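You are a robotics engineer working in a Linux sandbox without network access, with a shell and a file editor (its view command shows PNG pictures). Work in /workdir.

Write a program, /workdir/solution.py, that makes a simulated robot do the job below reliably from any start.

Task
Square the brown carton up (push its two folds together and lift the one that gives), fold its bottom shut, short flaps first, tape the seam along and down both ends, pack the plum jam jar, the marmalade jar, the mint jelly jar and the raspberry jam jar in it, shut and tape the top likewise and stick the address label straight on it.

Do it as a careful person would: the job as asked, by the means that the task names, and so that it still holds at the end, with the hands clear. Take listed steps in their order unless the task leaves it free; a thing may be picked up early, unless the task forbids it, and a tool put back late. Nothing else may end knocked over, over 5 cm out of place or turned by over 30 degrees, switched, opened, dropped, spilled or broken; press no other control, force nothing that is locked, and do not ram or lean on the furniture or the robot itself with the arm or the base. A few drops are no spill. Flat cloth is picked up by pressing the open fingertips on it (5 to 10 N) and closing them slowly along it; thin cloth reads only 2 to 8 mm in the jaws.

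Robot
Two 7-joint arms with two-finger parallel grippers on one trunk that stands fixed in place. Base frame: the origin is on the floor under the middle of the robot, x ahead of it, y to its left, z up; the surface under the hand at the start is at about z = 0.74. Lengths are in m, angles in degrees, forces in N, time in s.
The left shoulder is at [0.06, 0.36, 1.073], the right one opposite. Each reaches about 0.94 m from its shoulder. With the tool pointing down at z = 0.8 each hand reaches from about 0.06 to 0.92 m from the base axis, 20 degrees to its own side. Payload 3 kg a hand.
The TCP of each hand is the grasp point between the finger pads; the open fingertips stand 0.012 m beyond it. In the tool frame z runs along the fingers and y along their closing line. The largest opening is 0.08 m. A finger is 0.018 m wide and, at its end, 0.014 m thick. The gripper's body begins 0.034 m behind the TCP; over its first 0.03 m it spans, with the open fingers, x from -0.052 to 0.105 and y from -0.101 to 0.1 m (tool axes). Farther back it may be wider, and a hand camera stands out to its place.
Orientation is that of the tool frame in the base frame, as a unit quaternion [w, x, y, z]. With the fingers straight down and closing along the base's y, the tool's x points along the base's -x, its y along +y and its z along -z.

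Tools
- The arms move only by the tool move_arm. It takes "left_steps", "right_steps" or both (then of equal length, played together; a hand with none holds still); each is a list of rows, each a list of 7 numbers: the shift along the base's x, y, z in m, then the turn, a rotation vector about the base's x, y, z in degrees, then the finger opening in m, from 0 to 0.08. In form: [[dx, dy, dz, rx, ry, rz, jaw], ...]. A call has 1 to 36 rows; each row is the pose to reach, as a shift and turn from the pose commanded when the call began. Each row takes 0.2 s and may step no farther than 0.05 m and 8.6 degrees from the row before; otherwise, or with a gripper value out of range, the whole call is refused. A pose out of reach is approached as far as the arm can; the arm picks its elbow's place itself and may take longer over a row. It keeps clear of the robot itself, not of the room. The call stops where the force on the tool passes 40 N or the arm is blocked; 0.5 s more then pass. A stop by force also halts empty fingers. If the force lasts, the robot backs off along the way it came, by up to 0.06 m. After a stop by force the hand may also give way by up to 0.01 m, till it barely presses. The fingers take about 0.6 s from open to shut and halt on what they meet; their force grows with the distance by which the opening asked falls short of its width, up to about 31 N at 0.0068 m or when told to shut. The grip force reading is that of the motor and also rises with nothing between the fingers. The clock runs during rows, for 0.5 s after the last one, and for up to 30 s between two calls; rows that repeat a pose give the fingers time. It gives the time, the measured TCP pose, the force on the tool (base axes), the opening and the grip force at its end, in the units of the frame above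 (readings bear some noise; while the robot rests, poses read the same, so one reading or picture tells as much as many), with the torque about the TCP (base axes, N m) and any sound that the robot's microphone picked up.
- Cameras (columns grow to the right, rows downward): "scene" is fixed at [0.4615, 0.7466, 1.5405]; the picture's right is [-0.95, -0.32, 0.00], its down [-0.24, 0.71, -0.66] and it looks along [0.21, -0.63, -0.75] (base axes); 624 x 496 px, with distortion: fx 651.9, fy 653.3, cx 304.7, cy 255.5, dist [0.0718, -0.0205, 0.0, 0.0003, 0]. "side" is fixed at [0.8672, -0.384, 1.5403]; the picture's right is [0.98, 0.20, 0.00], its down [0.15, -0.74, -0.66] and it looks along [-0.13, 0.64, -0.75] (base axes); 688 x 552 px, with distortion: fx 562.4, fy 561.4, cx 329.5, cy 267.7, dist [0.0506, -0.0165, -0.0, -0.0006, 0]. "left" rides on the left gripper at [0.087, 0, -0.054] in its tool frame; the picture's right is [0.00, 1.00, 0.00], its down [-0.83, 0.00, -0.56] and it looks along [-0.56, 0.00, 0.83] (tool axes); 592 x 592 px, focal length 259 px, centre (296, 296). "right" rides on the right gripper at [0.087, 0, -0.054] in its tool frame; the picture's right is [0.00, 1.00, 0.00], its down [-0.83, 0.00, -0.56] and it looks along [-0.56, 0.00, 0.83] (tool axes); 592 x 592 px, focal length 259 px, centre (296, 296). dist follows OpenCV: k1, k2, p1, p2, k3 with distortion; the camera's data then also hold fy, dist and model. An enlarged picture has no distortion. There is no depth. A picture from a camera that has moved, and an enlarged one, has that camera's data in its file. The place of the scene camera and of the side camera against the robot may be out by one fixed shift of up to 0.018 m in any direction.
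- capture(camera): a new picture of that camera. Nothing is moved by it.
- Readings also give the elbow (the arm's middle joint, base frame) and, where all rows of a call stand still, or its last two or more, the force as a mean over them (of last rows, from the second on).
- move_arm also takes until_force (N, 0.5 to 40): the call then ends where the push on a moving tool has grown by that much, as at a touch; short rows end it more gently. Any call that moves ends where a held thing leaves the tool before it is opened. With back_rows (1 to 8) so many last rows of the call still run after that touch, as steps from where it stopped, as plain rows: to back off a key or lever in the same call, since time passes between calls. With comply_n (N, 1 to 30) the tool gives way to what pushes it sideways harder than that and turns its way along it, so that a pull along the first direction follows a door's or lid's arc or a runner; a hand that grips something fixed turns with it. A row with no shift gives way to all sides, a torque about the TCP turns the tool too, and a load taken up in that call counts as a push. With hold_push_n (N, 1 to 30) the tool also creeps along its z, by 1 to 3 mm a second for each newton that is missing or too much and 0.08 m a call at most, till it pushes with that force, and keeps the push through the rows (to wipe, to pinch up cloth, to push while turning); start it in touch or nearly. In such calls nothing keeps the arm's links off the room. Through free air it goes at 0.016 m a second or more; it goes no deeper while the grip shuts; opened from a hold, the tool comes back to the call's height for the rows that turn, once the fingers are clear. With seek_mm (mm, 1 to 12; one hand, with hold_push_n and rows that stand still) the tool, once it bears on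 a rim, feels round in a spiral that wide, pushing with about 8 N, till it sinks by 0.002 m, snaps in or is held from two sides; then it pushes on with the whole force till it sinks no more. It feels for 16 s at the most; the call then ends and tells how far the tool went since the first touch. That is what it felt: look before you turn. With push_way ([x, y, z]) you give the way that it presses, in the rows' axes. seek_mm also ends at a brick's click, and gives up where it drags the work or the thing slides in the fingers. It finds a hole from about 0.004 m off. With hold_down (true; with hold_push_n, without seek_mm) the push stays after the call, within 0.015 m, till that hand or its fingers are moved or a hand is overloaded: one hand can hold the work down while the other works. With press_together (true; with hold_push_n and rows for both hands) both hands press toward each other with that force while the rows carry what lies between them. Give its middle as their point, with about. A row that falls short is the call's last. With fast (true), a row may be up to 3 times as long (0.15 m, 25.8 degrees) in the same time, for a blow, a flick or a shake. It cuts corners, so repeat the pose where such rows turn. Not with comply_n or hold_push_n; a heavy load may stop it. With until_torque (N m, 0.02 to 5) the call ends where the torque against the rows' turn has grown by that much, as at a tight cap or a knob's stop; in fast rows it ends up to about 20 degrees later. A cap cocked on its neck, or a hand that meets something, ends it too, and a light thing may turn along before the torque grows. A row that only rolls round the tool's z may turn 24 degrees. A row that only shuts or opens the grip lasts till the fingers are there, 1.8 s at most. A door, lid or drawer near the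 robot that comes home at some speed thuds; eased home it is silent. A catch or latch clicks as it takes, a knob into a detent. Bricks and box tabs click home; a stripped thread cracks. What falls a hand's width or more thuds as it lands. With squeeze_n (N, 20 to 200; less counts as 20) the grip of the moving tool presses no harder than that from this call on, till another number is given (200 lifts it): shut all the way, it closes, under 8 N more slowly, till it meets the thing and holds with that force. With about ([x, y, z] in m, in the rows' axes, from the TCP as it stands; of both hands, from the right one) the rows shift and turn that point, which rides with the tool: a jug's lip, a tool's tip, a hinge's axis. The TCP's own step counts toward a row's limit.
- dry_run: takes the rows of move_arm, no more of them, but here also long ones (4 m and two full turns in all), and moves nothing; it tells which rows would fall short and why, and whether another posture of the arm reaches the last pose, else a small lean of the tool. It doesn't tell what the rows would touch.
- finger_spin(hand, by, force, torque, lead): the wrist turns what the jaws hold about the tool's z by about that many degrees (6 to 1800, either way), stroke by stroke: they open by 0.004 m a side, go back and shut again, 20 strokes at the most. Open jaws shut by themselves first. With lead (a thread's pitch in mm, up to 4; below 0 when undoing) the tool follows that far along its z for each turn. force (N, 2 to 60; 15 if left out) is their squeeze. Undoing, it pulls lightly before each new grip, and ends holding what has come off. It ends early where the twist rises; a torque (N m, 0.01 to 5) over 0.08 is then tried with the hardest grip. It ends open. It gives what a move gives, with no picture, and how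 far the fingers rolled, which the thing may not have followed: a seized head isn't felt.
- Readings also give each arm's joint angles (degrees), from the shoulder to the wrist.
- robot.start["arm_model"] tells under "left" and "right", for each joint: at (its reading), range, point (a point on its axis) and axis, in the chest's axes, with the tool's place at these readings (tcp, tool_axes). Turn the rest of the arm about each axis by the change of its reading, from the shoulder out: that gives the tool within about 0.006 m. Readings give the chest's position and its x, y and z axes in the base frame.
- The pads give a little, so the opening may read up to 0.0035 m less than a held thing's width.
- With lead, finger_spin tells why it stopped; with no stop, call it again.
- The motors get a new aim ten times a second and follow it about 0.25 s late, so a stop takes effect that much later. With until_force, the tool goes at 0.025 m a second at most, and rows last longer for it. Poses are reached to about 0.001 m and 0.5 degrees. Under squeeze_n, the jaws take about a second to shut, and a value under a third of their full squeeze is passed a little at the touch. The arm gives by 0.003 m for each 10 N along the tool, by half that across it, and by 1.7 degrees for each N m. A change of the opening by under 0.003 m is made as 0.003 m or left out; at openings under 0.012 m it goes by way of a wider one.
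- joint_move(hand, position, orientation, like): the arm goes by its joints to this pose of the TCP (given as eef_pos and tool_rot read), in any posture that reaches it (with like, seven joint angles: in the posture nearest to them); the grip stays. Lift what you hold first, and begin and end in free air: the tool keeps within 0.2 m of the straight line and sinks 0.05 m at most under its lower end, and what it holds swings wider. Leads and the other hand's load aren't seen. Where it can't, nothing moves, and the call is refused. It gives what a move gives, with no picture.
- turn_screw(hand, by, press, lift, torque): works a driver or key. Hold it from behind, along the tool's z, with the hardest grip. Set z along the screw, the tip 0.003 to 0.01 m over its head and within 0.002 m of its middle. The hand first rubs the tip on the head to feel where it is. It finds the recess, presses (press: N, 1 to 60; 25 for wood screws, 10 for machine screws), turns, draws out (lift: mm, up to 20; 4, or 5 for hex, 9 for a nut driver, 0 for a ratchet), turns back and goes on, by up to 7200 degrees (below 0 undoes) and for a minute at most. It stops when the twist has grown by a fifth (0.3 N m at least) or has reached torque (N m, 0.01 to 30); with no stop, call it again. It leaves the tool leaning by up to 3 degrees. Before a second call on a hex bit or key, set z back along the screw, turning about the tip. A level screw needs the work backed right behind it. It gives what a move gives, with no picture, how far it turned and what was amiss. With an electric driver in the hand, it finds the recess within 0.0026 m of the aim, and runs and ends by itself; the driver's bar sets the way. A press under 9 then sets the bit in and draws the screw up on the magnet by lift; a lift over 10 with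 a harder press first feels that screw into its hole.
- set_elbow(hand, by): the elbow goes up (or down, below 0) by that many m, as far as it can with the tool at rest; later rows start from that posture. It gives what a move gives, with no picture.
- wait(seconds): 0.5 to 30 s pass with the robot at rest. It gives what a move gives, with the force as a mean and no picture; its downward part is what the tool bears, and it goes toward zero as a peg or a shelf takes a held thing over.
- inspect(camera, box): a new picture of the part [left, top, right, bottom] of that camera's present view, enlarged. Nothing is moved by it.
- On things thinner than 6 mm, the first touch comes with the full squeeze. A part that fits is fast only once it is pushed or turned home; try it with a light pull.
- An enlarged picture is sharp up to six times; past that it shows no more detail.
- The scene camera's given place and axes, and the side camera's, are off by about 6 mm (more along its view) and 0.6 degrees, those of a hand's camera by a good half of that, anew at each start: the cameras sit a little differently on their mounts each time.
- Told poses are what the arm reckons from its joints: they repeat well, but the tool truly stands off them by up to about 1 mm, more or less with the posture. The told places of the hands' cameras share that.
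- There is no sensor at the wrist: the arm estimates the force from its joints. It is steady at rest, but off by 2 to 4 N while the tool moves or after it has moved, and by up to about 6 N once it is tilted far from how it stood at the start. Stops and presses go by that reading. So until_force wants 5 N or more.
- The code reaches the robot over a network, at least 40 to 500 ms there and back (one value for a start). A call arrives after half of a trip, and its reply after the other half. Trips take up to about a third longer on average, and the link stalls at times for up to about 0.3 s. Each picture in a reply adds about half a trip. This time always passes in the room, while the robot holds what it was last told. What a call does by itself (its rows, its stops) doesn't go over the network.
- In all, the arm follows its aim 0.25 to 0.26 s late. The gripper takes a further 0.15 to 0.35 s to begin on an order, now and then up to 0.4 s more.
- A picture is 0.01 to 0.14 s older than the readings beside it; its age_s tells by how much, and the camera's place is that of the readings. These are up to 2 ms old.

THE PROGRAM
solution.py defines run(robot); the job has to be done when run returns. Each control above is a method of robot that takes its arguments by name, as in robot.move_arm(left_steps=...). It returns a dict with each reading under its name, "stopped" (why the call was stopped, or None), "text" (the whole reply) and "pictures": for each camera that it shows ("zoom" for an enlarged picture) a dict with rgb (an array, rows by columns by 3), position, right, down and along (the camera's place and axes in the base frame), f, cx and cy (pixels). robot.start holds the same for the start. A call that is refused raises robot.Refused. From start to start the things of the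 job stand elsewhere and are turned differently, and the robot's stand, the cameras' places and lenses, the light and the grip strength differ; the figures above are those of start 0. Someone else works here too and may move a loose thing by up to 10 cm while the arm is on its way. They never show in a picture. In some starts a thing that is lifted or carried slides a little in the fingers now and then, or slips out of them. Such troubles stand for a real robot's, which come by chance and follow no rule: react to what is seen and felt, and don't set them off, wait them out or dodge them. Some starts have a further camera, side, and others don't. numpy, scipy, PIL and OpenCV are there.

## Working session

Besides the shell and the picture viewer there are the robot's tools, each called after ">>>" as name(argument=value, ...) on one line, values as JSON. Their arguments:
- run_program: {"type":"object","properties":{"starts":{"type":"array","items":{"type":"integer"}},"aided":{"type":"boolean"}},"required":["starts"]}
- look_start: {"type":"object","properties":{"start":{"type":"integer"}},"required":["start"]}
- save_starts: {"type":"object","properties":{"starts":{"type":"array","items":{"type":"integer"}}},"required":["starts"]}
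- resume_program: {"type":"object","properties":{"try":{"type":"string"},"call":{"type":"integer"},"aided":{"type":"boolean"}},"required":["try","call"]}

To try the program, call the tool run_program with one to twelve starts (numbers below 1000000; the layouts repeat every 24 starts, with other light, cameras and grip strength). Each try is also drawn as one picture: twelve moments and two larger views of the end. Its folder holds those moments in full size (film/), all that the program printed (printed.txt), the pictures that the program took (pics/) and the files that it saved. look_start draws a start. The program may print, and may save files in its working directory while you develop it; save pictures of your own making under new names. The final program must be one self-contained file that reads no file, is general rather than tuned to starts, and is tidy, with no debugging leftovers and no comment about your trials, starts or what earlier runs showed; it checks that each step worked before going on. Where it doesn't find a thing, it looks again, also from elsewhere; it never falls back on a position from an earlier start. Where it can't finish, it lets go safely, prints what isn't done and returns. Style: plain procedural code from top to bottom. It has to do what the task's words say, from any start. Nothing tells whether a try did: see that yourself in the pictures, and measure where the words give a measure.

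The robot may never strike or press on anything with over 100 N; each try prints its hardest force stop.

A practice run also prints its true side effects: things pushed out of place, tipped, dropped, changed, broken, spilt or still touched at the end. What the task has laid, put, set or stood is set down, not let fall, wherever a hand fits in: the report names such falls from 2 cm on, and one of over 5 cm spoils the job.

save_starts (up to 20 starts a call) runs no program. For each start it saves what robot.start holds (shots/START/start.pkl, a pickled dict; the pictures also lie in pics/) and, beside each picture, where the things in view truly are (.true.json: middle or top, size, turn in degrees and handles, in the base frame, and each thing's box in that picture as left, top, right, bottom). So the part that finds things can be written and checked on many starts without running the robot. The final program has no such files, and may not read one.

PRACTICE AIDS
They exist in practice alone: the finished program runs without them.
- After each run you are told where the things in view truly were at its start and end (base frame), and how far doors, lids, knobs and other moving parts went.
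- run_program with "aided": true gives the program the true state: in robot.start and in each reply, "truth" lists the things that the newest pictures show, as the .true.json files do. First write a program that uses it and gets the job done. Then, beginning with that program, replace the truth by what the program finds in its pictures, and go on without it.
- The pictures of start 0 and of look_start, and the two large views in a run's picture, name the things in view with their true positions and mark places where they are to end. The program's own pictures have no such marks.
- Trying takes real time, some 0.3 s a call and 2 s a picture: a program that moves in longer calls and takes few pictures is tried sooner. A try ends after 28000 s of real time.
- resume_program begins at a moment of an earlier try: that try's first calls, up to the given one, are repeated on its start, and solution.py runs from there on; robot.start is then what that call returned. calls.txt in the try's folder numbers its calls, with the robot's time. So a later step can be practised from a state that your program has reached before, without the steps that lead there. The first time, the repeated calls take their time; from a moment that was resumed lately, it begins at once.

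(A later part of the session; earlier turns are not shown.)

>>> run_program(starts=[2400,2401,2402,2403,2404,2405,2406,2407,2408,2409,2410,2411])

```text
start 2400: the program ran to its end; ended at 992 s after 402 calls; force stops 0; side effects: none; picture: runs/120_start2400/film.png
truly, at the start (base frame, m): brown carton middle [0.713, 0.109, 0.742], turned -85.0 degrees; plum jam jar middle [0.622, 0.318, 0.773], turned -85.0 degrees; brown carton inside top [0.671, 0.106, 0.813], turned -85.0 degrees; marmalade jar middle [0.598, 0.4, 0.773], turned -72.0 degrees; mint jelly jar middle [0.708, 0.29, 0.773], turned -81.0 degrees; raspberry jam jar middle [0.717, 0.438, 0.773], turned -62.0 degrees; address label middle [0.828, 0.37, 0.815], turned -121.0 degrees; brown carton back bottom flap middle [0.642, -0.037, 0.751], turned to 0.0 degrees (shut 90.0, open 0.0); brown carton front bottom flap middle [0.63, 0.102, 0.742], turned to 0.0 degrees (shut 90.0, open 0.0); brown carton left bottom flap middle [0.631, 0.132, 0.748], turned to 0.0 degrees (shut 90.0, open 0.0); brown carton back wall middle [0.725, -0.03, 0.751], turned to 178.0 degrees (shut 90.0, open 0.0); brown carton right bottom flap middle [0.648, -0.067, 0.744], turned to -0.0 degrees (shut 90.0, open 0.0); brown carton left wall middle [0.711, 0.139, 0.748], turned to 2.0 degrees (shut 90.0, open 0.0); brown carton right wall middle [0.728, -0.06, 0.744], turned to 2.0 degrees (shut 90.0, open 0.0); brown carton back top flap middle [0.809, -0.023, 0.751], turned to 0.0 degrees (shut 90.0, open 0.0); brown carton left top flap middle [0.79, 0.146, 0.748], turned to 0.0 degrees (shut 90.0, open 0.0)
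truly, at the end (base frame, m): brown carton middle [0.644, 0.115, 0.79], turned -6.0 degrees; plum jam jar middle [0.685, 0.008, 0.781], turned -100.0 degrees; brown carton inside top [0.636, 0.044, 0.748], turned -6.0 degrees; marmalade jar middle [0.589, 0.018, 0.781], turned -69.0 degrees; mint jelly jar middle [0.692, 0.072, 0.781], turned -56.0 degrees; raspberry jam jar middle [0.596, 0.081, 0.781], turned -38.0 degrees; address label middle [0.645, 0.078, 0.84], turned -97.0 degrees; pressing block middle [0.28, 0.64, 0.758], turned 0.0 degrees
truly, parts that move: brown carton back bottom flap turns from 90 (shut) to 0 (open) degrees: 0 at the start, -90 to 90.3 on the way, 90 at the end; brown carton front bottom flap turns from 90 (shut) to 0 (open) degrees: 0 at the start, -90.1 to 90.4 on the way, 90 at the end; brown carton left bottom flap turns from 90 (shut) to 0 (open) degrees: 0 at the start, 0 to 113.2 on the way, 89.7 at the end; brown carton back wall turns from 90 (shut) to 0 (open) degrees: 178 at the start, 46 to 178 on the way, 92.7 at the end; brown carton right bottom flap turns from 90 (shut) to 0 (open) degrees: -0 at the start, -0.6 to 111.5 on the way, 89.7 at the end; brown carton left wall turns from 90 (shut) to 0 (open) degrees: 2 at the start, 2 to 134 on the way, 87.3 at the end; brown carton right wall turns from 90 (shut) to 0 (open) degrees: 2 at the start, 2 to 134 on the way, 87.3 at the end; brown carton back top flap turns from 90 (shut) to 0 (open) degrees: 0 at the start, -90.1 to 90.4 on the way, 90.2 at the end
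[402 992s] END

start 2401: the program ran to its end; ended at 883 s after 402 calls; force stops 0; side effects: none; picture: runs/120_start2401/film.png
truly, at the start (base frame, m): brown carton middle [0.721, 0.101, 0.742], turned -106.0 degrees; plum jam jar middle [0.608, 0.306, 0.773], turned -110.0 degrees; brown carton inside top [0.68, 0.113, 0.813], turned -106.0 degrees; marmalade jar middle [0.595, 0.445, 0.773], turned -72.0 degrees; mint jelly jar middle [0.713, 0.305, 0.773], turned -44.0 degrees; raspberry jam jar middle [0.694, 0.443, 0.773], turned -74.0 degrees; address label middle [0.828, 0.434, 0.815], turned -122.0 degrees; brown carton back bottom flap middle [0.603, -0.011, 0.751], turned to 0.0 degrees (shut 90.0, open 0.0); brown carton right bottom flap middle [0.598, -0.041, 0.744], turned to -0.0 degrees (shut 90.0, open 0.0); brown carton back wall middle [0.683, -0.033, 0.751], turned to 178.0 degrees (shut 90.0, open 0.0); brown carton back top flap middle [0.764, -0.056, 0.751], turned to 0.0 degrees (shut 90.0, open 0.0); brown carton right top flap middle [0.752, -0.084, 0.744], turned to -0.0 degrees (shut 90.0, open 0.0); brown carton front bottom flap middle [0.64, 0.124, 0.742], turned to 0.0 degrees (shut 90.0, open 0.0); brown carton left bottom flap middle [0.652, 0.152, 0.748], turned to 0.0 degrees (shut 90.0, open 0.0); brown carton left wall middle [0.729, 0.13, 0.748], turned to 2.0 degrees (shut 90.0, open 0.0); brown carton front top flap middle [0.802, 0.079, 0.742], turned to 0.0 degrees (shut 90.0, open 0.0)
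truly, at the end (base frame, m): brown carton middle [0.644, 0.114, 0.79], turned -8.0 degrees; plum jam jar middle [0.683, 0.005, 0.781], turned -167.0 degrees; brown carton inside top [0.635, 0.043, 0.748], turned -8.0 degrees; marmalade jar middle [0.587, 0.019, 0.781], turned -69.0 degrees; mint jelly jar middle [0.691, 0.067, 0.781], turned -22.0 degrees; raspberry jam jar middle [0.595, 0.082, 0.781], turned -52.0 degrees; address label middle [0.644, 0.076, 0.84], turned -97.0 degrees; pressing block middle [0.28, 0.64, 0.758], turned 0.0 degrees
truly, parts that move: brown carton back bottom flap turns from 90 (shut) to 0 (open) degrees: 0 at the start, -89.7 to 90.3 on the way, 90 at the end; brown carton right bottom flap turns from 90 (shut) to 0 (open) degrees: -0 at the start, -0.8 to 109.3 on the way, 89.7 at the end; brown carton back wall turns from 90 (shut) to 0 (open) degrees: 178 at the start, 45.9 to 178 on the way, 92.7 at the end; brown carton back top flap turns from 90 (shut) to 0 (open) degrees: 0 at the start, -89.4 to 90.4 on the way, 90.2 at the end; brown carton right top flap turns from 90 (shut) to 0 (open) degrees: -0 at the start, -102.1 to 99.9 on the way, 89.9 at the end; brown carton front bottom flap turns from 90 (shut) to 0 (open) degrees: 0 at the start, -88.3 to 90.4 on the way, 90 at the end; brown carton left bottom flap turns from 90 (shut) to 0 (open) degrees: 0 at the start, 0 to 111.6 on the way, 89.7 at the end; brown carton left wall turns from 90 (shut) to 0 (open) degrees: 2 at the start, 2 to 134.1 on the way, 87.3 at the end
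[402 883s] END

start 2402: the program ran to its end; ended at 1000 s after 428 calls; force stops 0; side effects: none; picture: runs/120_start2402/film.png
truly, at the start (base frame, m): brown carton middle [0.705, 0.109, 0.742], turned -75.0 degrees; plum jam jar middle [0.6, 0.309, 0.773], turned -86.0 degrees; brown carton inside top [0.665, 0.098, 0.813], turned -75.0 degrees; marmalade jar middle [0.618, 0.405, 0.773], turned -75.0 degrees; mint jelly jar middle [0.69, 0.278, 0.773], turned -77.0 degrees; raspberry jam jar middle [0.706, 0.388, 0.773], turned -81.0 degrees; address label middle [0.806, 0.346, 0.815], turned -90.0 degrees; brown carton back bottom flap middle [0.66, -0.048, 0.751], turned to 0.0 degrees (shut 90.0, open 0.0); brown carton back wall middle [0.741, -0.026, 0.751], turned to 178.0 degrees (shut 90.0, open 0.0); brown carton right bottom flap middle [0.671, -0.076, 0.744], turned to -0.0 degrees (shut 90.0, open 0.0); brown carton front bottom flap middle [0.624, 0.088, 0.742], turned to 0.0 degrees (shut 90.0, open 0.0); brown carton right wall middle [0.749, -0.056, 0.744], turned to 2.0 degrees (shut 90.0, open 0.0); brown carton left bottom flap middle [0.62, 0.118, 0.748], turned to 0.0 degrees (shut 90.0, open 0.0); brown carton left wall middle [0.698, 0.138, 0.748], turned to 2.0 degrees (shut 90.0, open 0.0); brown carton back top flap middle [0.822, -0.005, 0.751], turned to 0.0 degrees (shut 90.0, open 0.0); brown carton right top flap middle [0.826, -0.035, 0.744], turned to -0.0 degrees (shut 90.0, open 0.0)
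truly, at the end (base frame, m): brown carton middle [0.653, 0.101, 0.79], turned -8.0 degrees; plum jam jar middle [0.687, -0.006, 0.781], turned -94.0 degrees; brown carton inside top [0.642, 0.03, 0.748], turned -8.0 degrees; marmalade jar middle [0.593, 0.007, 0.781], turned -104.0 degrees; mint jelly jar middle [0.696, 0.055, 0.781], turned -55.0 degrees; raspberry jam jar middle [0.602, 0.07, 0.781], turned -59.0 degrees; address label middle [0.657, 0.063, 0.84], turned -98.0 degrees; pressing block middle [0.28, 0.64, 0.758], turned 0.0 degrees
truly, parts that move: brown carton back bottom flap turns from 90 (shut) to 0 (open) degrees: 0 at the start, -88.7 to 90.3 on the way, 90 at the end; brown carton back wall turns from 90 (shut) to 0 (open) degrees: 178 at the start, 46.1 to 178 on the way, 92.8 at the end; brown carton right bottom flap turns from 90 (shut) to 0 (open) degrees: -0 at the start, -0.3 to 110.7 on the way, 89.7 at the end; brown carton front bottom flap turns from 90 (shut) to 0 (open) degrees: 0 at the start, -89 to 90.4 on the way, 90 at the end; brown carton right wall turns from 90 (shut) to 0 (open) degrees: 2 at the start, 2 to 133.9 on the way, 87.2 at the end; brown carton left bottom flap turns from 90 (shut) to 0 (open) degrees: 0 at the start, 0 to 112 on the way, 89.7 at the end; brown carton left wall turns from 90 (shut) to 0 (open) degrees: 2 at the start, 2 to 133.9 on the way, 87.2 at the end; brown carton back top flap turns from 90 (shut) to 0 (open) degrees: 0 at the start, -89.5 to 90.4 on the way, 90.2 at the end
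[428 1000s] END

start 2403: the program ran to its end; ended at 917 s after 400 calls; force stops 0; side effects: none; picture: runs/120_start2403/film.png
truly, at the start (base frame, m): brown carton middle [0.682, 0.103, 0.742], turned -74.0 degrees; plum jam jar middle [0.617, 0.312, 0.773], turned -108.0 degrees; brown carton inside top [0.642, 0.092, 0.813], turned -74.0 degrees; marmalade jar middle [0.609, 0.399, 0.773], turned -85.0 degrees; mint jelly jar middle [0.709, 0.315, 0.773], turned -79.0 degrees; raspberry jam jar middle [0.691, 0.453, 0.773], turned -53.0 degrees; address label middle [0.822, 0.39, 0.815], turned -77.0 degrees; brown carton back wall middle [0.72, -0.031, 0.751], turned to 178.0 degrees (shut 90.0, open 0.0); brown carton back bottom flap middle [0.64, -0.054, 0.751], turned to 0.0 degrees (shut 90.0, open 0.0); brown carton back top flap middle [0.801, -0.009, 0.751], turned to 0.0 degrees (shut 90.0, open 0.0); brown carton front bottom flap middle [0.602, 0.081, 0.742], turned to 0.0 degrees (shut 90.0, open 0.0); brown carton left wall middle [0.674, 0.132, 0.748], turned to 2.0 degrees (shut 90.0, open 0.0); brown carton left bottom flap middle [0.597, 0.111, 0.748], turned to 0.0 degrees (shut 90.0, open 0.0); brown carton front top flap middle [0.763, 0.126, 0.742], turned to 0.0 degrees (shut 90.0, open 0.0); brown carton left top flap middle [0.751, 0.154, 0.748], turned to 0.0 degrees (shut 90.0, open 0.0); red tape gun middle [0.745, -0.232, 0.769], turned -4.0 degrees
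truly, at the end (base frame, m): brown carton middle [0.659, 0.113, 0.79], turned -9.0 degrees; plum jam jar middle [0.691, 0.005, 0.781], turned -144.0 degrees; brown carton inside top [0.647, 0.042, 0.748], turned -9.0 degrees; marmalade jar middle [0.599, 0.02, 0.781], turned -140.0 degrees; mint jelly jar middle [0.703, 0.067, 0.781], turned -56.0 degrees; raspberry jam jar middle [0.61, 0.084, 0.781], turned -33.0 degrees; address label middle [0.655, 0.075, 0.84], turned -99.0 degrees; pressing block middle [0.28, 0.64, 0.758], turned 0.0 degrees
truly, parts that move: brown carton back wall turns from 90 (shut) to 0 (open) degrees: 178 at the start, 46.1 to 178 on the way, 92.7 at the end; brown carton back bottom flap turns from 90 (shut) to 0 (open) degrees: 0 at the start, -89.5 to 90.3 on the way, 90 at the end; brown carton back top flap turns from 90 (shut) to 0 (open) degrees: 0 at the start, -88.9 to 90.4 on the way, 90.2 at the end; brown carton front bottom flap turns from 90 (shut) to 0 (open) degrees: 0 at the start, -89.1 to 90.4 on the way, 90 at the end; brown carton left wall turns from 90 (shut) to 0 (open) degrees: 2 at the start, 2 to 133.9 on the way, 87.3 at the end; brown carton left bottom flap turns from 90 (shut) to 0 (open) degrees: 0 at the start, 0 to 112 on the way, 89.7 at the end; brown carton front top flap turns from 90 (shut) to 0 (open) degrees: 0 at the start, -88.7 to 90.3 on the way, 90.2 at the end; brown carton left top flap turns from 90 (shut) to 0 (open) degrees: 0 at the start, -92.9 to 100.3 on the way, 89.9 at the end
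[400 916s] END

start 2404: the program ran to its end; ended at 849 s after 395 calls; force stops 0; side effects: none; picture: runs/120_start2404/film.png
truly, at the start (base frame, m): brown carton middle [0.665, 0.106, 0.742], turned -73.0 degrees; plum jam jar middle [0.612, 0.321, 0.773], turned -81.0 degrees; brown carton inside top [0.625, 0.093, 0.813], turned -73.0 degrees; marmalade jar middle [0.612, 0.409, 0.773], turned -108.0 degrees; mint jelly jar middle [0.712, 0.279, 0.773], turned -79.0 degrees; raspberry jam jar middle [0.719, 0.43, 0.773], turned -84.0 degrees; address label middle [0.825, 0.388, 0.815], turned -116.0 degrees; brown carton back bottom flap middle [0.626, -0.053, 0.751], turned to 0.0 degrees (shut 90.0, open 0.0); brown carton front bottom flap middle [0.585, 0.081, 0.742], turned to 0.0 degrees (shut 90.0, open 0.0); brown carton left bottom flap middle [0.58, 0.111, 0.748], turned to 0.0 degrees (shut 90.0, open 0.0); brown carton back wall middle [0.706, -0.028, 0.751], turned to 178.0 degrees (shut 90.0, open 0.0); brown carton left wall middle [0.656, 0.134, 0.748], turned to 2.0 degrees (shut 90.0, open 0.0); brown carton back top flap middle [0.786, -0.003, 0.751], turned to 0.0 degrees (shut 90.0, open 0.0); brown carton front top flap middle [0.745, 0.13, 0.742], turned to 0.0 degrees (shut 90.0, open 0.0); brown carton left top flap middle [0.732, 0.158, 0.748], turned to 0.0 degrees (shut 90.0, open 0.0); pressing block middle [0.28, 0.64, 0.758], turned 0.0 degrees
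truly, at the end (base frame, m): brown carton middle [0.642, 0.1, 0.79], turned -7.0 degrees; plum jam jar middle [0.68, -0.01, 0.781], turned -78.0 degrees; brown carton inside top [0.633, 0.028, 0.748], turned -7.0 degrees; marmalade jar middle [0.586, 0.002, 0.781], turned -103.0 degrees; mint jelly jar middle [0.688, 0.052, 0.781], turned -54.0 degrees; raspberry jam jar middle [0.59, 0.063, 0.781], turned -60.0 degrees; address label middle [0.638, 0.061, 0.84], turned -97.0 degrees; pressing block middle [0.28, 0.64, 0.758], turned 0.0 degrees
truly, parts that move: brown carton back bottom flap turns from 90 (shut) to 0 (open) degrees: 0 at the start, -89.2 to 90.3 on the way, 90 at the end; brown carton front bottom flap turns from 90 (shut) to 0 (open) degrees: 0 at the start, -87.5 to 90.4 on the way, 90 at the end; brown carton left bottom flap turns from 90 (shut) to 0 (open) degrees: 0 at the start, -0.1 to 107.8 on the way, 89.7 at the end; brown carton back wall turns from 90 (shut) to 0 (open) degrees: 178 at the start, 46.2 to 178 on the way, 92.8 at the end; brown carton left wall turns from 90 (shut) to 0 (open) degrees: 2 at the start, 2 to 133.8 on the way, 87.2 at the end; brown carton back top flap turns from 90 (shut) to 0 (open) degrees: 0 at the start, -89.1 to 90.3 on the way, 90.2 at the end; brown carton front top flap turns from 90 (shut) to 0 (open) degrees: 0 at the start, -88.5 to 90.3 on the way, 90.2 at the end; brown carton left top flap turns from 90 (shut) to 0 (open) degrees: 0 at the start, -94 to 98.3 on the way, 89.9 at the end
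[395 849s] END

start 2405: the program ran to its end; ended at 925 s after 399 calls; force stops 0; side effects: none; picture: runs/120_start2405/film.png
truly, at the start (base frame, m): brown carton middle [0.757, 0.146, 0.742], turned -92.0 degrees; plum jam jar middle [0.604, 0.28, 0.773], turned -70.0 degrees; brown carton inside top [0.714, 0.147, 0.813], turned -92.0 degrees; marmalade jar middle [0.613, 0.396, 0.773], turned -91.0 degrees; mint jelly jar middle [0.722, 0.292, 0.773], turned -82.0 degrees; raspberry jam jar middle [0.724, 0.413, 0.773], turned -49.0 degrees; address label middle [0.841, 0.377, 0.815], turned -120.0 degrees; brown carton back bottom flap middle [0.668, 0.009, 0.751], turned to 0.0 degrees (shut 90.0, open 0.0); brown carton right bottom flap middle [0.671, -0.022, 0.744], turned to -0.0 degrees (shut 90.0, open 0.0); brown carton back wall middle [0.752, 0.006, 0.751], turned to 178.0 degrees (shut 90.0, open 0.0); brown carton right wall middle [0.751, -0.024, 0.744], turned to 2.0 degrees (shut 90.0, open 0.0); brown carton front bottom flap middle [0.673, 0.148, 0.742], turned to 0.0 degrees (shut 90.0, open 0.0); brown carton back top flap middle [0.836, 0.003, 0.751], turned to 0.0 degrees (shut 90.0, open 0.0); brown carton right top flap middle [0.831, -0.027, 0.744], turned to -0.0 degrees (shut 90.0, open 0.0); brown carton left bottom flap middle [0.678, 0.178, 0.748], turned to 0.0 degrees (shut 90.0, open 0.0); brown carton left wall middle [0.757, 0.176, 0.748], turned to 2.0 degrees (shut 90.0, open 0.0)
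truly, at the end (base frame, m): brown carton middle [0.64, 0.107, 0.79], turned -5.0 degrees; plum jam jar middle [0.683, 0.002, 0.781], turned -65.0 degrees; brown carton inside top [0.634, 0.036, 0.748], turned -5.0 degrees; marmalade jar middle [0.589, 0.011, 0.781], turned -86.0 degrees; mint jelly jar middle [0.687, 0.064, 0.781], turned -57.0 degrees; raspberry jam jar middle [0.592, 0.073, 0.781], turned -23.0 degrees; address label middle [0.64, 0.069, 0.84], turned -95.0 degrees; pressing block middle [0.28, 0.64, 0.758], turned 0.0 degrees
truly, parts that move: brown carton back bottom flap turns from 90 (shut) to 0 (open) degrees: 0 at the start, -89 to 90.3 on the way, 90 at the end; brown carton right bottom flap turns from 90 (shut) to 0 (open) degrees: -0 at the start, -0.6 to 110.9 on the way, 89.7 at the end; brown carton back wall turns from 90 (shut) to 0 (open) degrees: 178 at the start, 45.9 to 178 on the way, 92.8 at the end; brown carton right wall turns from 90 (shut) to 0 (open) degrees: 2 at the start, 2 to 134.1 on the way, 87.2 at the end; brown carton front bottom flap turns from 90 (shut) to 0 (open) degrees: 0 at the start, -89.4 to 90.4 on the way, 90 at the end; brown carton back top flap turns from 90 (shut) to 0 (open) degrees: 0 at the start, -89.2 to 90.4 on the way, 90.2 at the end; brown carton right top flap turns from 90 (shut) to 0 (open) degrees: -0 at the start, -103.7 to 100.1 on the way, 89.9 at the end; brown carton left bottom flap turns from 90 (shut) to 0 (open) degrees: 0 at the start, 0 to 112 on the way, 89.7 at the end
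[399 924s] END

start 2406: the program ran to its end; ended at 1020 s after 449 calls; force stops 0; side effects: none; picture: runs/120_start2406/film.png
truly, at the start (base frame, m): brown carton middle [0.689, 0.123, 0.742], turned -63.0 degrees; plum jam jar middle [0.601, 0.315, 0.773], turned -106.0 degrees; brown carton inside top [0.652, 0.104, 0.813], turned -63.0 degrees; marmalade jar middle [0.599, 0.413, 0.773], turned -81.0 degrees; mint jelly jar middle [0.708, 0.313, 0.773], turned -93.0 degrees; raspberry jam jar middle [0.721, 0.408, 0.773], turned -64.0 degrees; address label middle [0.83, 0.325, 0.815], turned -56.0 degrees; brown carton back bottom flap middle [0.679, -0.04, 0.751], turned to 0.0 degrees (shut 90.0, open 0.0); brown carton right bottom flap middle [0.696, -0.065, 0.744], turned to -0.0 degrees (shut 90.0, open 0.0); brown carton front bottom flap middle [0.614, 0.085, 0.742], turned to 0.0 degrees (shut 90.0, open 0.0); brown carton left bottom flap middle [0.604, 0.113, 0.748], turned to 0.0 degrees (shut 90.0, open 0.0); brown carton back wall middle [0.753, -0.001, 0.751], turned to 178.0 degrees (shut 90.0, open 0.0); brown carton right wall middle [0.767, -0.028, 0.744], turned to 2.0 degrees (shut 90.0, open 0.0); brown carton left wall middle [0.675, 0.15, 0.748], turned to 2.0 degrees (shut 90.0, open 0.0); brown carton back top flap middle [0.828, 0.038, 0.751], turned to 0.0 degrees (shut 90.0, open 0.0); brown carton right top flap middle [0.838, 0.009, 0.744], turned to -0.0 degrees (shut 90.0, open 0.0)
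truly, at the end (base frame, m): brown carton middle [0.638, 0.116, 0.79], turned -5.0 degrees; plum jam jar middle [0.682, 0.008, 0.781], turned -103.0 degrees; brown carton inside top [0.632, 0.044, 0.748], turned -5.0 degrees; marmalade jar middle [0.587, 0.016, 0.781], turned -75.0 degrees; mint jelly jar middle [0.686, 0.072, 0.781], turned -66.0 degrees; raspberry jam jar middle [0.592, 0.081, 0.781], turned -38.0 degrees; address label middle [0.64, 0.078, 0.84], turned -95.0 degrees
truly, parts that move: brown carton back bottom flap turns from 90 (shut) to 0 (open) degrees: 0 at the start, -88.6 to 90.3 on the way, 90 at the end; brown carton right bottom flap turns from 90 (shut) to 0 (open) degrees: -0 at the start, -0.7 to 110.7 on the way, 89.7 at the end; brown carton front bottom flap turns from 90 (shut) to 0 (open) degrees: 0 at the start, -89.6 to 90.4 on the way, 90 at the end; brown carton left bottom flap turns from 90 (shut) to 0 (open) degrees: 0 at the start, -0.1 to 111.5 on the way, 89.7 at the end; brown carton back wall turns from 90 (shut) to 0 (open) degrees: 178 at the start, 46.6 to 178 on the way, 92.8 at the end; brown carton right wall turns from 90 (shut) to 0 (open) degrees: 2 at the start, 2 to 133.4 on the way, 87.2 at the end; brown carton left wall turns from 90 (shut) to 0 (open) degrees: 2 at the start, 2 to 133.4 on the way, 87.2 at the end; brown carton back top flap turns from 90 (shut) to 0 (open) degrees: 0 at the start, -89.7 to 90.4 on the way, 90.2 at the end
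[347] tape_far_end:1145 stopped in row 4 (right hand): the held thing left the tool; the commanded pose is now the measured one
Trouble while taping the top: stopped in row 4 (right hand): the held thing left the tool; the commanded pose is now the measured one.
[367 827s] FALLEN ('flat', array([ 0.796, -0.234,  1.04 ])) None
[449 1020s] END

start 2407: the program ran to its end; ended at 885 s after 408 calls; force stops 0; side effects: none; picture: runs/120_start2407/film.png
truly, at the start (base frame, m): brown carton middle [0.725, 0.113, 0.742], turned -90.0 degrees; plum jam jar middle [0.61, 0.32, 0.773], turned -90.0 degrees; brown carton inside top [0.683, 0.112, 0.813], turned -90.0 degrees; marmalade jar middle [0.62, 0.425, 0.773], turned -95.0 degrees; mint jelly jar middle [0.726, 0.309, 0.773], turned -54.0 degrees; raspberry jam jar middle [0.731, 0.436, 0.773], turned -84.0 degrees; address label middle [0.837, 0.304, 0.815], turned -85.0 degrees; brown carton back bottom flap middle [0.643, -0.028, 0.751], turned to 0.0 degrees (shut 90.0, open 0.0); brown carton back wall middle [0.726, -0.027, 0.751], turned to 178.0 degrees (shut 90.0, open 0.0); brown carton right wall middle [0.727, -0.058, 0.744], turned to 2.0 degrees (shut 90.0, open 0.0); pressing block middle [0.28, 0.64, 0.758], turned 0.0 degrees; brown carton front bottom flap middle [0.641, 0.112, 0.742], turned to 0.0 degrees (shut 90.0, open 0.0); brown carton back top flap middle [0.81, -0.027, 0.751], turned to 0.0 degrees (shut 90.0, open 0.0); brown carton right top flap middle [0.807, -0.057, 0.744], turned to -0.0 degrees (shut 90.0, open 0.0); brown carton left bottom flap middle [0.645, 0.142, 0.748], turned to 0.0 degrees (shut 90.0, open 0.0); brown carton left wall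 middle [0.725, 0.143, 0.748], turned to 2.0 degrees (shut 90.0, open 0.0)
truly, at the end (base frame, m): brown carton middle [0.641, 0.113, 0.79], turned -7.0 degrees; plum jam jar middle [0.678, 0.006, 0.781], turned -87.0 degrees; brown carton inside top [0.633, 0.042, 0.748], turned -7.0 degrees; marmalade jar middle [0.585, 0.017, 0.781], turned -91.0 degrees; mint jelly jar middle [0.687, 0.069, 0.781], turned -30.0 degrees; raspberry jam jar middle [0.592, 0.08, 0.781], turned -61.0 degrees; address label middle [0.641, 0.075, 0.84], turned -97.0 degrees; pressing block middle [0.28, 0.64, 0.758], turned 0.0 degrees
truly, parts that move: brown carton back bottom flap turns from 90 (shut) to 0 (open) degrees: 0 at the start, -89.5 to 90.3 on the way, 90 at the end; brown carton back wall turns from 90 (shut) to 0 (open) degrees: 178 at the start, 45.9 to 178 on the way, 91.7 at the end; brown carton right wall turns from 90 (shut) to 0 (open) degrees: 2 at the start, 2 to 134.1 on the way, 88.3 at the end; brown carton front bottom flap turns from 90 (shut) to 0 (open) degrees: 0 at the start, -89.4 to 90.4 on the way, 90 at the end; brown carton back top flap turns from 90 (shut) to 0 (open) degrees: 0 at the start, -89.8 to 90.4 on the way, 90.2 at the end; brown carton right top flap turns from 90 (shut) to 0 (open) degrees: -0 at the start, -101.2 to 99.5 on the way, 89.9 at the end; brown carton left bottom flap turns from 90 (shut) to 0 (open) degrees: 0 at the start, 0 to 112 on the way, 89.7 at the end; brown carton left wall turns from 90 (shut) to 0 (open) degrees: 2 at the start, 2 to 134.1 on the way, 88.3 at the end
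[408 884s] END

start 2408: the program ran to its end; ended at 866 s after 404 calls; force stops 0; side effects: none; picture: runs/120_start2408/film.png
truly, at the start (base frame, m): brown carton middle [0.73, 0.098, 0.742], turned -97.0 degrees; plum jam jar middle [0.598, 0.331, 0.773], turned -105.0 degrees; brown carton inside top [0.688, 0.103, 0.813], turned -97.0 degrees; marmalade jar middle [0.618, 0.439, 0.773], turned -78.0 degrees; mint jelly jar middle [0.691, 0.301, 0.773], turned -84.0 degrees; raspberry jam jar middle [0.704, 0.416, 0.773], turned -57.0 degrees; address label middle [0.821, 0.362, 0.815], turned -108.0 degrees; brown carton back bottom flap middle [0.629, -0.031, 0.751], turned to 0.0 degrees (shut 90.0, open 0.0); brown carton right bottom flap middle [0.629, -0.061, 0.744], turned to -0.0 degrees (shut 90.0, open 0.0); brown carton front bottom flap middle [0.647, 0.108, 0.742], turned to 0.0 degrees (shut 90.0, open 0.0); brown carton left bottom flap middle [0.655, 0.138, 0.748], turned to 0.0 degrees (shut 90.0, open 0.0); brown carton back wall middle [0.713, -0.041, 0.751], turned to 178.0 degrees (shut 90.0, open 0.0); brown carton right wall middle [0.709, -0.071, 0.744], turned to 2.0 degrees (shut 90.0, open 0.0); brown carton left wall middle [0.734, 0.127, 0.748], turned to 2.0 degrees (shut 90.0, open 0.0); brown carton back top flap middle [0.796, -0.052, 0.751], turned to 0.0 degrees (shut 90.0, open 0.0); brown carton right top flap middle [0.788, -0.081, 0.744], turned to -0.0 degrees (shut 90.0, open 0.0)
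truly, at the end (base frame, m): brown carton middle [0.658, 0.108, 0.79], turned -9.0 degrees; plum jam jar middle [0.691, -0.001, 0.781], turned -114.0 degrees; brown carton inside top [0.647, 0.038, 0.748], turned -9.0 degrees; marmalade jar middle [0.598, 0.014, 0.781], turned -107.0 degrees; mint jelly jar middle [0.699, 0.061, 0.781], turned -60.0 degrees; raspberry jam jar middle [0.607, 0.076, 0.781], turned -35.0 degrees; address label middle [0.655, 0.07, 0.84], turned -99.0 degrees; pressing block middle [0.28, 0.64, 0.758], turned 0.0 degrees
truly, parts that move: brown carton back bottom flap turns from 90 (shut) to 0 (open) degrees: 0 at the start, -88.6 to 90.3 on the way, 90 at the end; brown carton right bottom flap turns from 90 (shut) to 0 (open) degrees: -0 at the start, -0.7 to 111.6 on the way, 89.7 at the end; brown carton front bottom flap turns from 90 (shut) to 0 (open) degrees: 0 at the start, -89.1 to 90.4 on the way, 90 at the end; brown carton left bottom flap turns from 90 (shut) to 0 (open) degrees: 0 at the start, 0 to 111.2 on the way, 89.7 at the end; brown carton back wall turns from 90 (shut) to 0 (open) degrees: 178 at the start, 45.7 to 178 on the way, 92.7 at the end; brown carton right wall turns from 90 (shut) to 0 (open) degrees: 2 at the start, 2 to 134.3 on the way, 87.3 at the end; brown carton left wall turns from 90 (shut) to 0 (open) degrees: 2 at the start, 2 to 134.3 on the way, 87.3 at the end; brown carton back top flap turns from 90 (shut) to 0 (open) degrees: 0 at the start, -89.6 to 90.3 on the way, 90.2 at the end
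[404 866s] END

start 2409: the program ran to its end; ended at 999 s after 469 calls; force stops 0; side effects: none; picture: runs/120_start2409/film.png
truly, at the start (base frame, m): brown carton middle [0.722, 0.078, 0.742], turned -115.0 degrees; plum jam jar middle [0.604, 0.278, 0.773], turned -78.0 degrees; brown carton inside top [0.684, 0.095, 0.813], turned -115.0 degrees; marmalade jar middle [0.603, 0.444, 0.773], turned -76.0 degrees; mint jelly jar middle [0.722, 0.281, 0.773], turned -62.0 degrees; raspberry jam jar middle [0.689, 0.403, 0.773], turned -38.0 degrees; address label middle [0.832, 0.362, 0.815], turned -112.0 degrees; brown carton right bottom flap middle [0.578, -0.043, 0.744], turned to -0.0 degrees (shut 90.0, open 0.0); brown carton back bottom flap middle [0.587, -0.014, 0.751], turned to 0.0 degrees (shut 90.0, open 0.0); brown carton right wall middle [0.651, -0.077, 0.744], turned to 2.0 degrees (shut 90.0, open 0.0); brown carton back wall middle [0.663, -0.049, 0.751], turned to 178.0 degrees (shut 90.0, open 0.0); brown carton right top flap middle [0.723, -0.11, 0.744], turned to -0.0 degrees (shut 90.0, open 0.0); brown carton front bottom flap middle [0.646, 0.113, 0.742], turned to 0.0 degrees (shut 90.0, open 0.0); brown carton back top flap middle [0.739, -0.085, 0.751], turned to 0.0 degrees (shut 90.0, open 0.0); brown carton left bottom flap middle [0.662, 0.138, 0.748], turned to 0.0 degrees (shut 90.0, open 0.0); brown carton left wall middle [0.734, 0.105, 0.748], turned to 2.0 degrees (shut 90.0, open 0.0)
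truly, at the end (base frame, m): brown carton middle [0.646, 0.098, 0.79], turned -9.0 degrees; plum jam jar middle [0.681, -0.01, 0.781], turned -76.0 degrees; brown carton inside top [0.635, 0.027, 0.748], turned -9.0 degrees; marmalade jar middle [0.586, 0.004, 0.781], turned -74.0 degrees; mint jelly jar middle [0.69, 0.05, 0.781], turned -40.0 degrees; raspberry jam jar middle [0.595, 0.066, 0.781], turned -16.0 degrees; address label middle [0.643, 0.061, 0.84], turned -99.0 degrees; pressing block middle [0.28, 0.64, 0.758], turned 0.0 degrees
truly, parts that move: brown carton right bottom flap turns from 90 (shut) to 0 (open) degrees: -0 at the start, -0.3 to 112.5 on the way, 89.7 at the end; brown carton back bottom flap turns from 90 (shut) to 0 (open) degrees: 0 at the start, -90 to 90.3 on the way, 90 at the end; brown carton right wall turns from 90 (shut) to 0 (open) degrees: 2 at the start, 2 to 133.8 on the way, 87.2 at the end; brown carton back wall turns from 90 (shut) to 0 (open) degrees: 178 at the start, 46.2 to 178 on the way, 92.8 at the end; brown carton right top flap turns from 90 (shut) to 0 (open) degrees: -0 at the start, -103.5 to 101.1 on the way, 89.9 at the end; brown carton front bottom flap turns from 90 (shut) to 0 (open) degrees: 0 at the start, -89.5 to 90.4 on the way, 90 at the end; brown carton back top flap turns from 90 (shut) to 0 (open) degrees: 0 at the start, -89.9 to 90.4 on the way, 90.2 at the end; brown carton left bottom flap turns from 90 (shut) to 0 (open) degrees: 0 at the start, 0 to 112.7 on the way, 89.7 at the end
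[128] tape_far_end:1145 stopped in row 13 (right hand): the held thing left the tool; the commanded pose is now the measured one
Trouble while taping the bottom: stopped in row 13 (right hand): the held thing left the tool; the commanded pose is now the measured one.
[148 307s] FALLEN ('flat', array([  0.726,  -0.198, -50.   ])) None
[163 341s] FALLEN ('flat', array([  0.746,  -0.31 , -23.04 ])) None
[367] tape_far_end:1145 stopped in row 9 (right hand): the held thing left the tool; the commanded pose is now the measured one
Trouble while taping the top: stopped in row 9 (right hand): the held thing left the tool; the commanded pose is now the measured one.
[387 818s] FALLEN ('flat', array([  0.706,  -0.26 , -48.08 ])) None
[469 999s] END

start 2410: the program ran to its end; ended at 1201 s after 521 calls; force stops 0; side effects: none; picture: runs/120_start2410/film.png
truly, at the start (base frame, m): brown carton middle [0.659, 0.077, 0.742], turned -56.0 degrees; plum jam jar middle [0.609, 0.312, 0.773], turned -84.0 degrees; brown carton inside top [0.624, 0.054, 0.813], turned -56.0 degrees; marmalade jar middle [0.601, 0.403, 0.773], turned -83.0 degrees; mint jelly jar middle [0.688, 0.307, 0.773], turned -77.0 degrees; raspberry jam jar middle [0.713, 0.408, 0.773], turned -69.0 degrees; address label middle [0.824, 0.33, 0.815], turned -58.0 degrees; brown carton left bottom flap middle [0.576, 0.057, 0.748], turned to 0.0 degrees (shut 90.0, open 0.0); brown carton front bottom flap middle [0.59, 0.03, 0.742], turned to 0.0 degrees (shut 90.0, open 0.0); brown carton back bottom flap middle [0.669, -0.085, 0.751], turned to 0.0 degrees (shut 90.0, open 0.0); brown carton left wall middle [0.642, 0.102, 0.748], turned to 2.0 degrees (shut 90.0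, open 0.0); pressing block middle [0.28, 0.64, 0.758], turned 0.0 degrees; brown carton back wall middle [0.738, -0.038, 0.751], turned to 178.0 degrees (shut 90.0, open 0.0)
truly, at the end (base frame, m): brown carton middle [0.647, 0.114, 0.79], turned -7.0 degrees; plum jam jar middle [0.683, 0.006, 0.781], turned -131.0 degrees; brown carton inside top [0.638, 0.043, 0.748], turned -7.0 degrees; marmalade jar middle [0.589, 0.017, 0.781], turned -80.0 degrees; mint jelly jar middle [0.691, 0.069, 0.781], turned -51.0 degrees; raspberry jam jar middle [0.595, 0.081, 0.781], turned -46.0 degrees; address label middle [0.643, 0.076, 0.84], turned -97.0 degrees; pressing block middle [0.28, 0.64, 0.758], turned 0.0 degrees
truly, parts that move: brown carton left bottom flap turns from 90 (shut) to 0 (open) degrees: 0 at the start, 0 to 112.5 on the way, 89.7 at the end; brown carton front bottom flap turns from 90 (shut) to 0 (open) degrees: 0 at the start, -89.7 to 90.4 on the way, 90 at the end; brown carton back bottom flap turns from 90 (shut) to 0 (open) degrees: 0 at the start, -88.6 to 90.4 on the way, 90 at the end; brown carton left wall turns from 90 (shut) to 0 (open) degrees: 2 at the start, 2 to 133.7 on the way, 88.9 at the end; brown carton back wall turns from 90 (shut) to 0 (open) degrees: 178 at the start, 46.3 to 178 on the way, 91.1 at the end; brown carton left top flap turns from 90 (shut) to 0 (open) degrees: 0 at the start, -92.7 to 100.3 on the way, 89.9 at the end; brown carton front top flap turns from 90 (shut) to 0 (open) degrees: 0 at the start, -88 to 90.3 on the way, 90.2 at the end; brown carton right bottom flap turns from 90 (shut) to 0 (open) degrees: -0 at the start, -0.2 to 112.5 on the way, 89.7 at the end
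[137] tape_far_end:1145 stopped in row 15 (right hand): the held thing left the tool; the commanded pose is now the measured one
Trouble while taping the bottom: stopped in row 15 (right hand): the held thing left the tool; the commanded pose is now the measured one.
[158 359s] FALLEN ('flat', array([  0.674,  -0.206, -68.96 ])) None
[173 398s] FALLEN ('flat', array([  0.746,  -0.308, -10.   ])) None
Trouble while taping the bottom: the tape gun has slid in the fingers.
[337] lift_jar:1624 stopped in row 5 (left hand): the held thing left the tool; the commanded pose is now the measured one
Trouble while packing the jars: stopped in row 5 (left hand): the held thing left the tool; the commanded pose is now the measured one.
[354] lift_jar:1624 stopped in row 5 (left hand): the held thing left the tool; the commanded pose is now the measured one
Trouble while packing the jars: stopped in row 5 (left hand): the held thing left the tool; the commanded pose is now the measured one.
[521 1201s] END

start 2411: the program ran to its end; ended at 876 s after 399 calls; force stops 0; side effects: none; picture: runs/120_start2411/film.png
truly, at the start (base frame, m): brown carton middle [0.691, 0.069, 0.742], turned -103.0 degrees; plum jam jar middle [0.622, 0.31, 0.773], turned -87.0 degrees; brown carton inside top [0.65, 0.078, 0.813], turned -103.0 degrees; marmalade jar middle [0.605, 0.454, 0.773], turned -76.0 degrees; mint jelly jar middle [0.712, 0.299, 0.773], turned -109.0 degrees; raspberry jam jar middle [0.694, 0.428, 0.773], turned -69.0 degrees; address label middle [0.848, 0.343, 0.815], turned -104.0 degrees; brown carton back bottom flap middle [0.578, -0.049, 0.751], turned to 0.0 degrees (shut 90.0, open 0.0); brown carton right bottom flap middle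 [0.575, -0.079, 0.744], turned to -0.0 degrees (shut 90.0, open 0.0); brown carton back wall middle [0.66, -0.068, 0.751], turned to 178.0 degrees (shut 90.0, open 0.0); brown carton right wall middle [0.653, -0.097, 0.744], turned to 2.0 degrees (shut 90.0, open 0.0); brown carton front bottom flap middle [0.61, 0.088, 0.742], turned to 0.0 degrees (shut 90.0, open 0.0); brown carton left bottom flap middle [0.62, 0.116, 0.748], turned to 0.0 degrees (shut 90.0, open 0.0); brown carton right top flap middle [0.731, -0.115, 0.744], turned to -0.0 degrees (shut 90.0, open 0.0); brown carton back top flap middle [0.742, -0.087, 0.751], turned to 0.0 degrees (shut 90.0, open 0.0); brown carton left wall middle [0.698, 0.098, 0.748], turned to 2.0 degrees (shut 90.0, open 0.0)
truly, at the end (base frame, m): brown carton middle [0.65, 0.115, 0.79], turned -7.0 degrees; plum jam jar middle [0.687, 0.008, 0.781], turned -114.0 degrees; brown carton inside top [0.641, 0.044, 0.748], turned -7.0 degrees; marmalade jar middle [0.592, 0.021, 0.781], turned -92.0 degrees; mint jelly jar middle [0.694, 0.07, 0.781], turned -86.0 degrees; raspberry jam jar middle [0.601, 0.084, 0.781], turned -46.0 degrees; address label middle [0.646, 0.077, 0.84], turned -97.0 degrees; pressing block middle [0.28, 0.64, 0.758], turned 0.0 degrees
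truly, parts that move: brown carton back bottom flap turns from 90 (shut) to 0 (open) degrees: 0 at the start, -89.6 to 90.4 on the way, 90 at the end; brown carton right bottom flap turns from 90 (shut) to 0 (open) degrees: -0 at the start, -0.7 to 112 on the way, 89.7 at the end; brown carton back wall turns from 90 (shut) to 0 (open) degrees: 178 at the start, 45.9 to 178 on the way, 91.3 at the end; brown carton right wall turns from 90 (shut) to 0 (open) degrees: 2 at the start, 2 to 134.1 on the way, 88.7 at the end; brown carton front bottom flap turns from 90 (shut) to 0 (open) degrees: 0 at the start, -89.3 to 90.3 on the way, 90 at the end; brown carton left bottom flap turns from 90 (shut) to 0 (open) degrees: 0 at the start, 0 to 112.8 on the way, 89.7 at the end; brown carton right top flap turns from 90 (shut) to 0 (open) degrees: -0 at the start, -102.2 to 99.9 on the way, 89.9 at the end; brown carton back top flap turns from 90 (shut) to 0 (open) degrees: 0 at the start, -89.8 to 90.4 on the way, 90.2 at the end
[399 876s] END
```

```bash
cd /workdir && ls runs | tail -14 && cat ver.py && python3 ver.py 120_ 2>&1 | tail -14
```

```text
118_start1213
119_start1201
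120_start2400
120_start2401
120_start2402
120_start2403
120_start2404
120_start2405
120_start2406
120_start2407
120_start2408
120_start2409
120_start2410
120_start2411
"""ver.py PREFIX... : per run, the end views of both seams, the packed carton and the finished top"""
import sys,glob,json,os,cv2,numpy as np
rows=[]
for r in sorted(sum((glob.glob(f'runs/{p}*') for p in sys.argv[1:]),[])):
    f={int(os.path.basename(p).split('_')[0]):p for p in glob.glob(r+'/pics/*.png') if not os.path.basename(p).startswith('000') and 'zoom' not in p}
    J={n:json.load(open(p[:-3]+'json')) for n,p in f.items()}
    single=[n for n in sorted(f) if 'right' in f[n] and n-1 not in f]
    ends=[n for n in single if abs(J[n]['along'][0])>0.2 and J[n]['position'][1]>-0.12 and abs(J[n]['along'][1])<0.4 and J[n]['along'][2]<-0.3]
    far=[n for n in ends if J[n]['along'][0]<0]; near=[n for n in ends if J[n]['along'][0]>0]
    first=lambda l:[n for k,n in enumerate(l) if k==len(l)-1 or l[k+1]-n>70]
    pairs=[n for n in sorted(f) if 'right' in f[n] and n-1 in f]
    def top(n): return max([p for p in pairs if p<n],default=None)
    pick=[]
    for a,b in zip(first(near),first(far)): pick+=[top(a),a,b]
    pick=(pick+[None]*6)[:6]+[pairs[-1]]
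    ims=[]
    for n in pick:
        im=np.zeros((190,210,3),np.uint8) if n is None else cv2.resize(cv2.imread(f[n])[(90 if n in pairs else 40):(310 if n in pairs else 380),(175 if n in pairs else 108):(417 if n in pairs else 484)],(210,190))
        cv2.putText(im,f"{r.split('start')[1]}:{n}",(3,14),0,0.45,(255,255,0),1); ims.append(im)
    rows.append(np.hstack(ims))
cv2.imwrite('v/a.png',np.vstack(rows))
```

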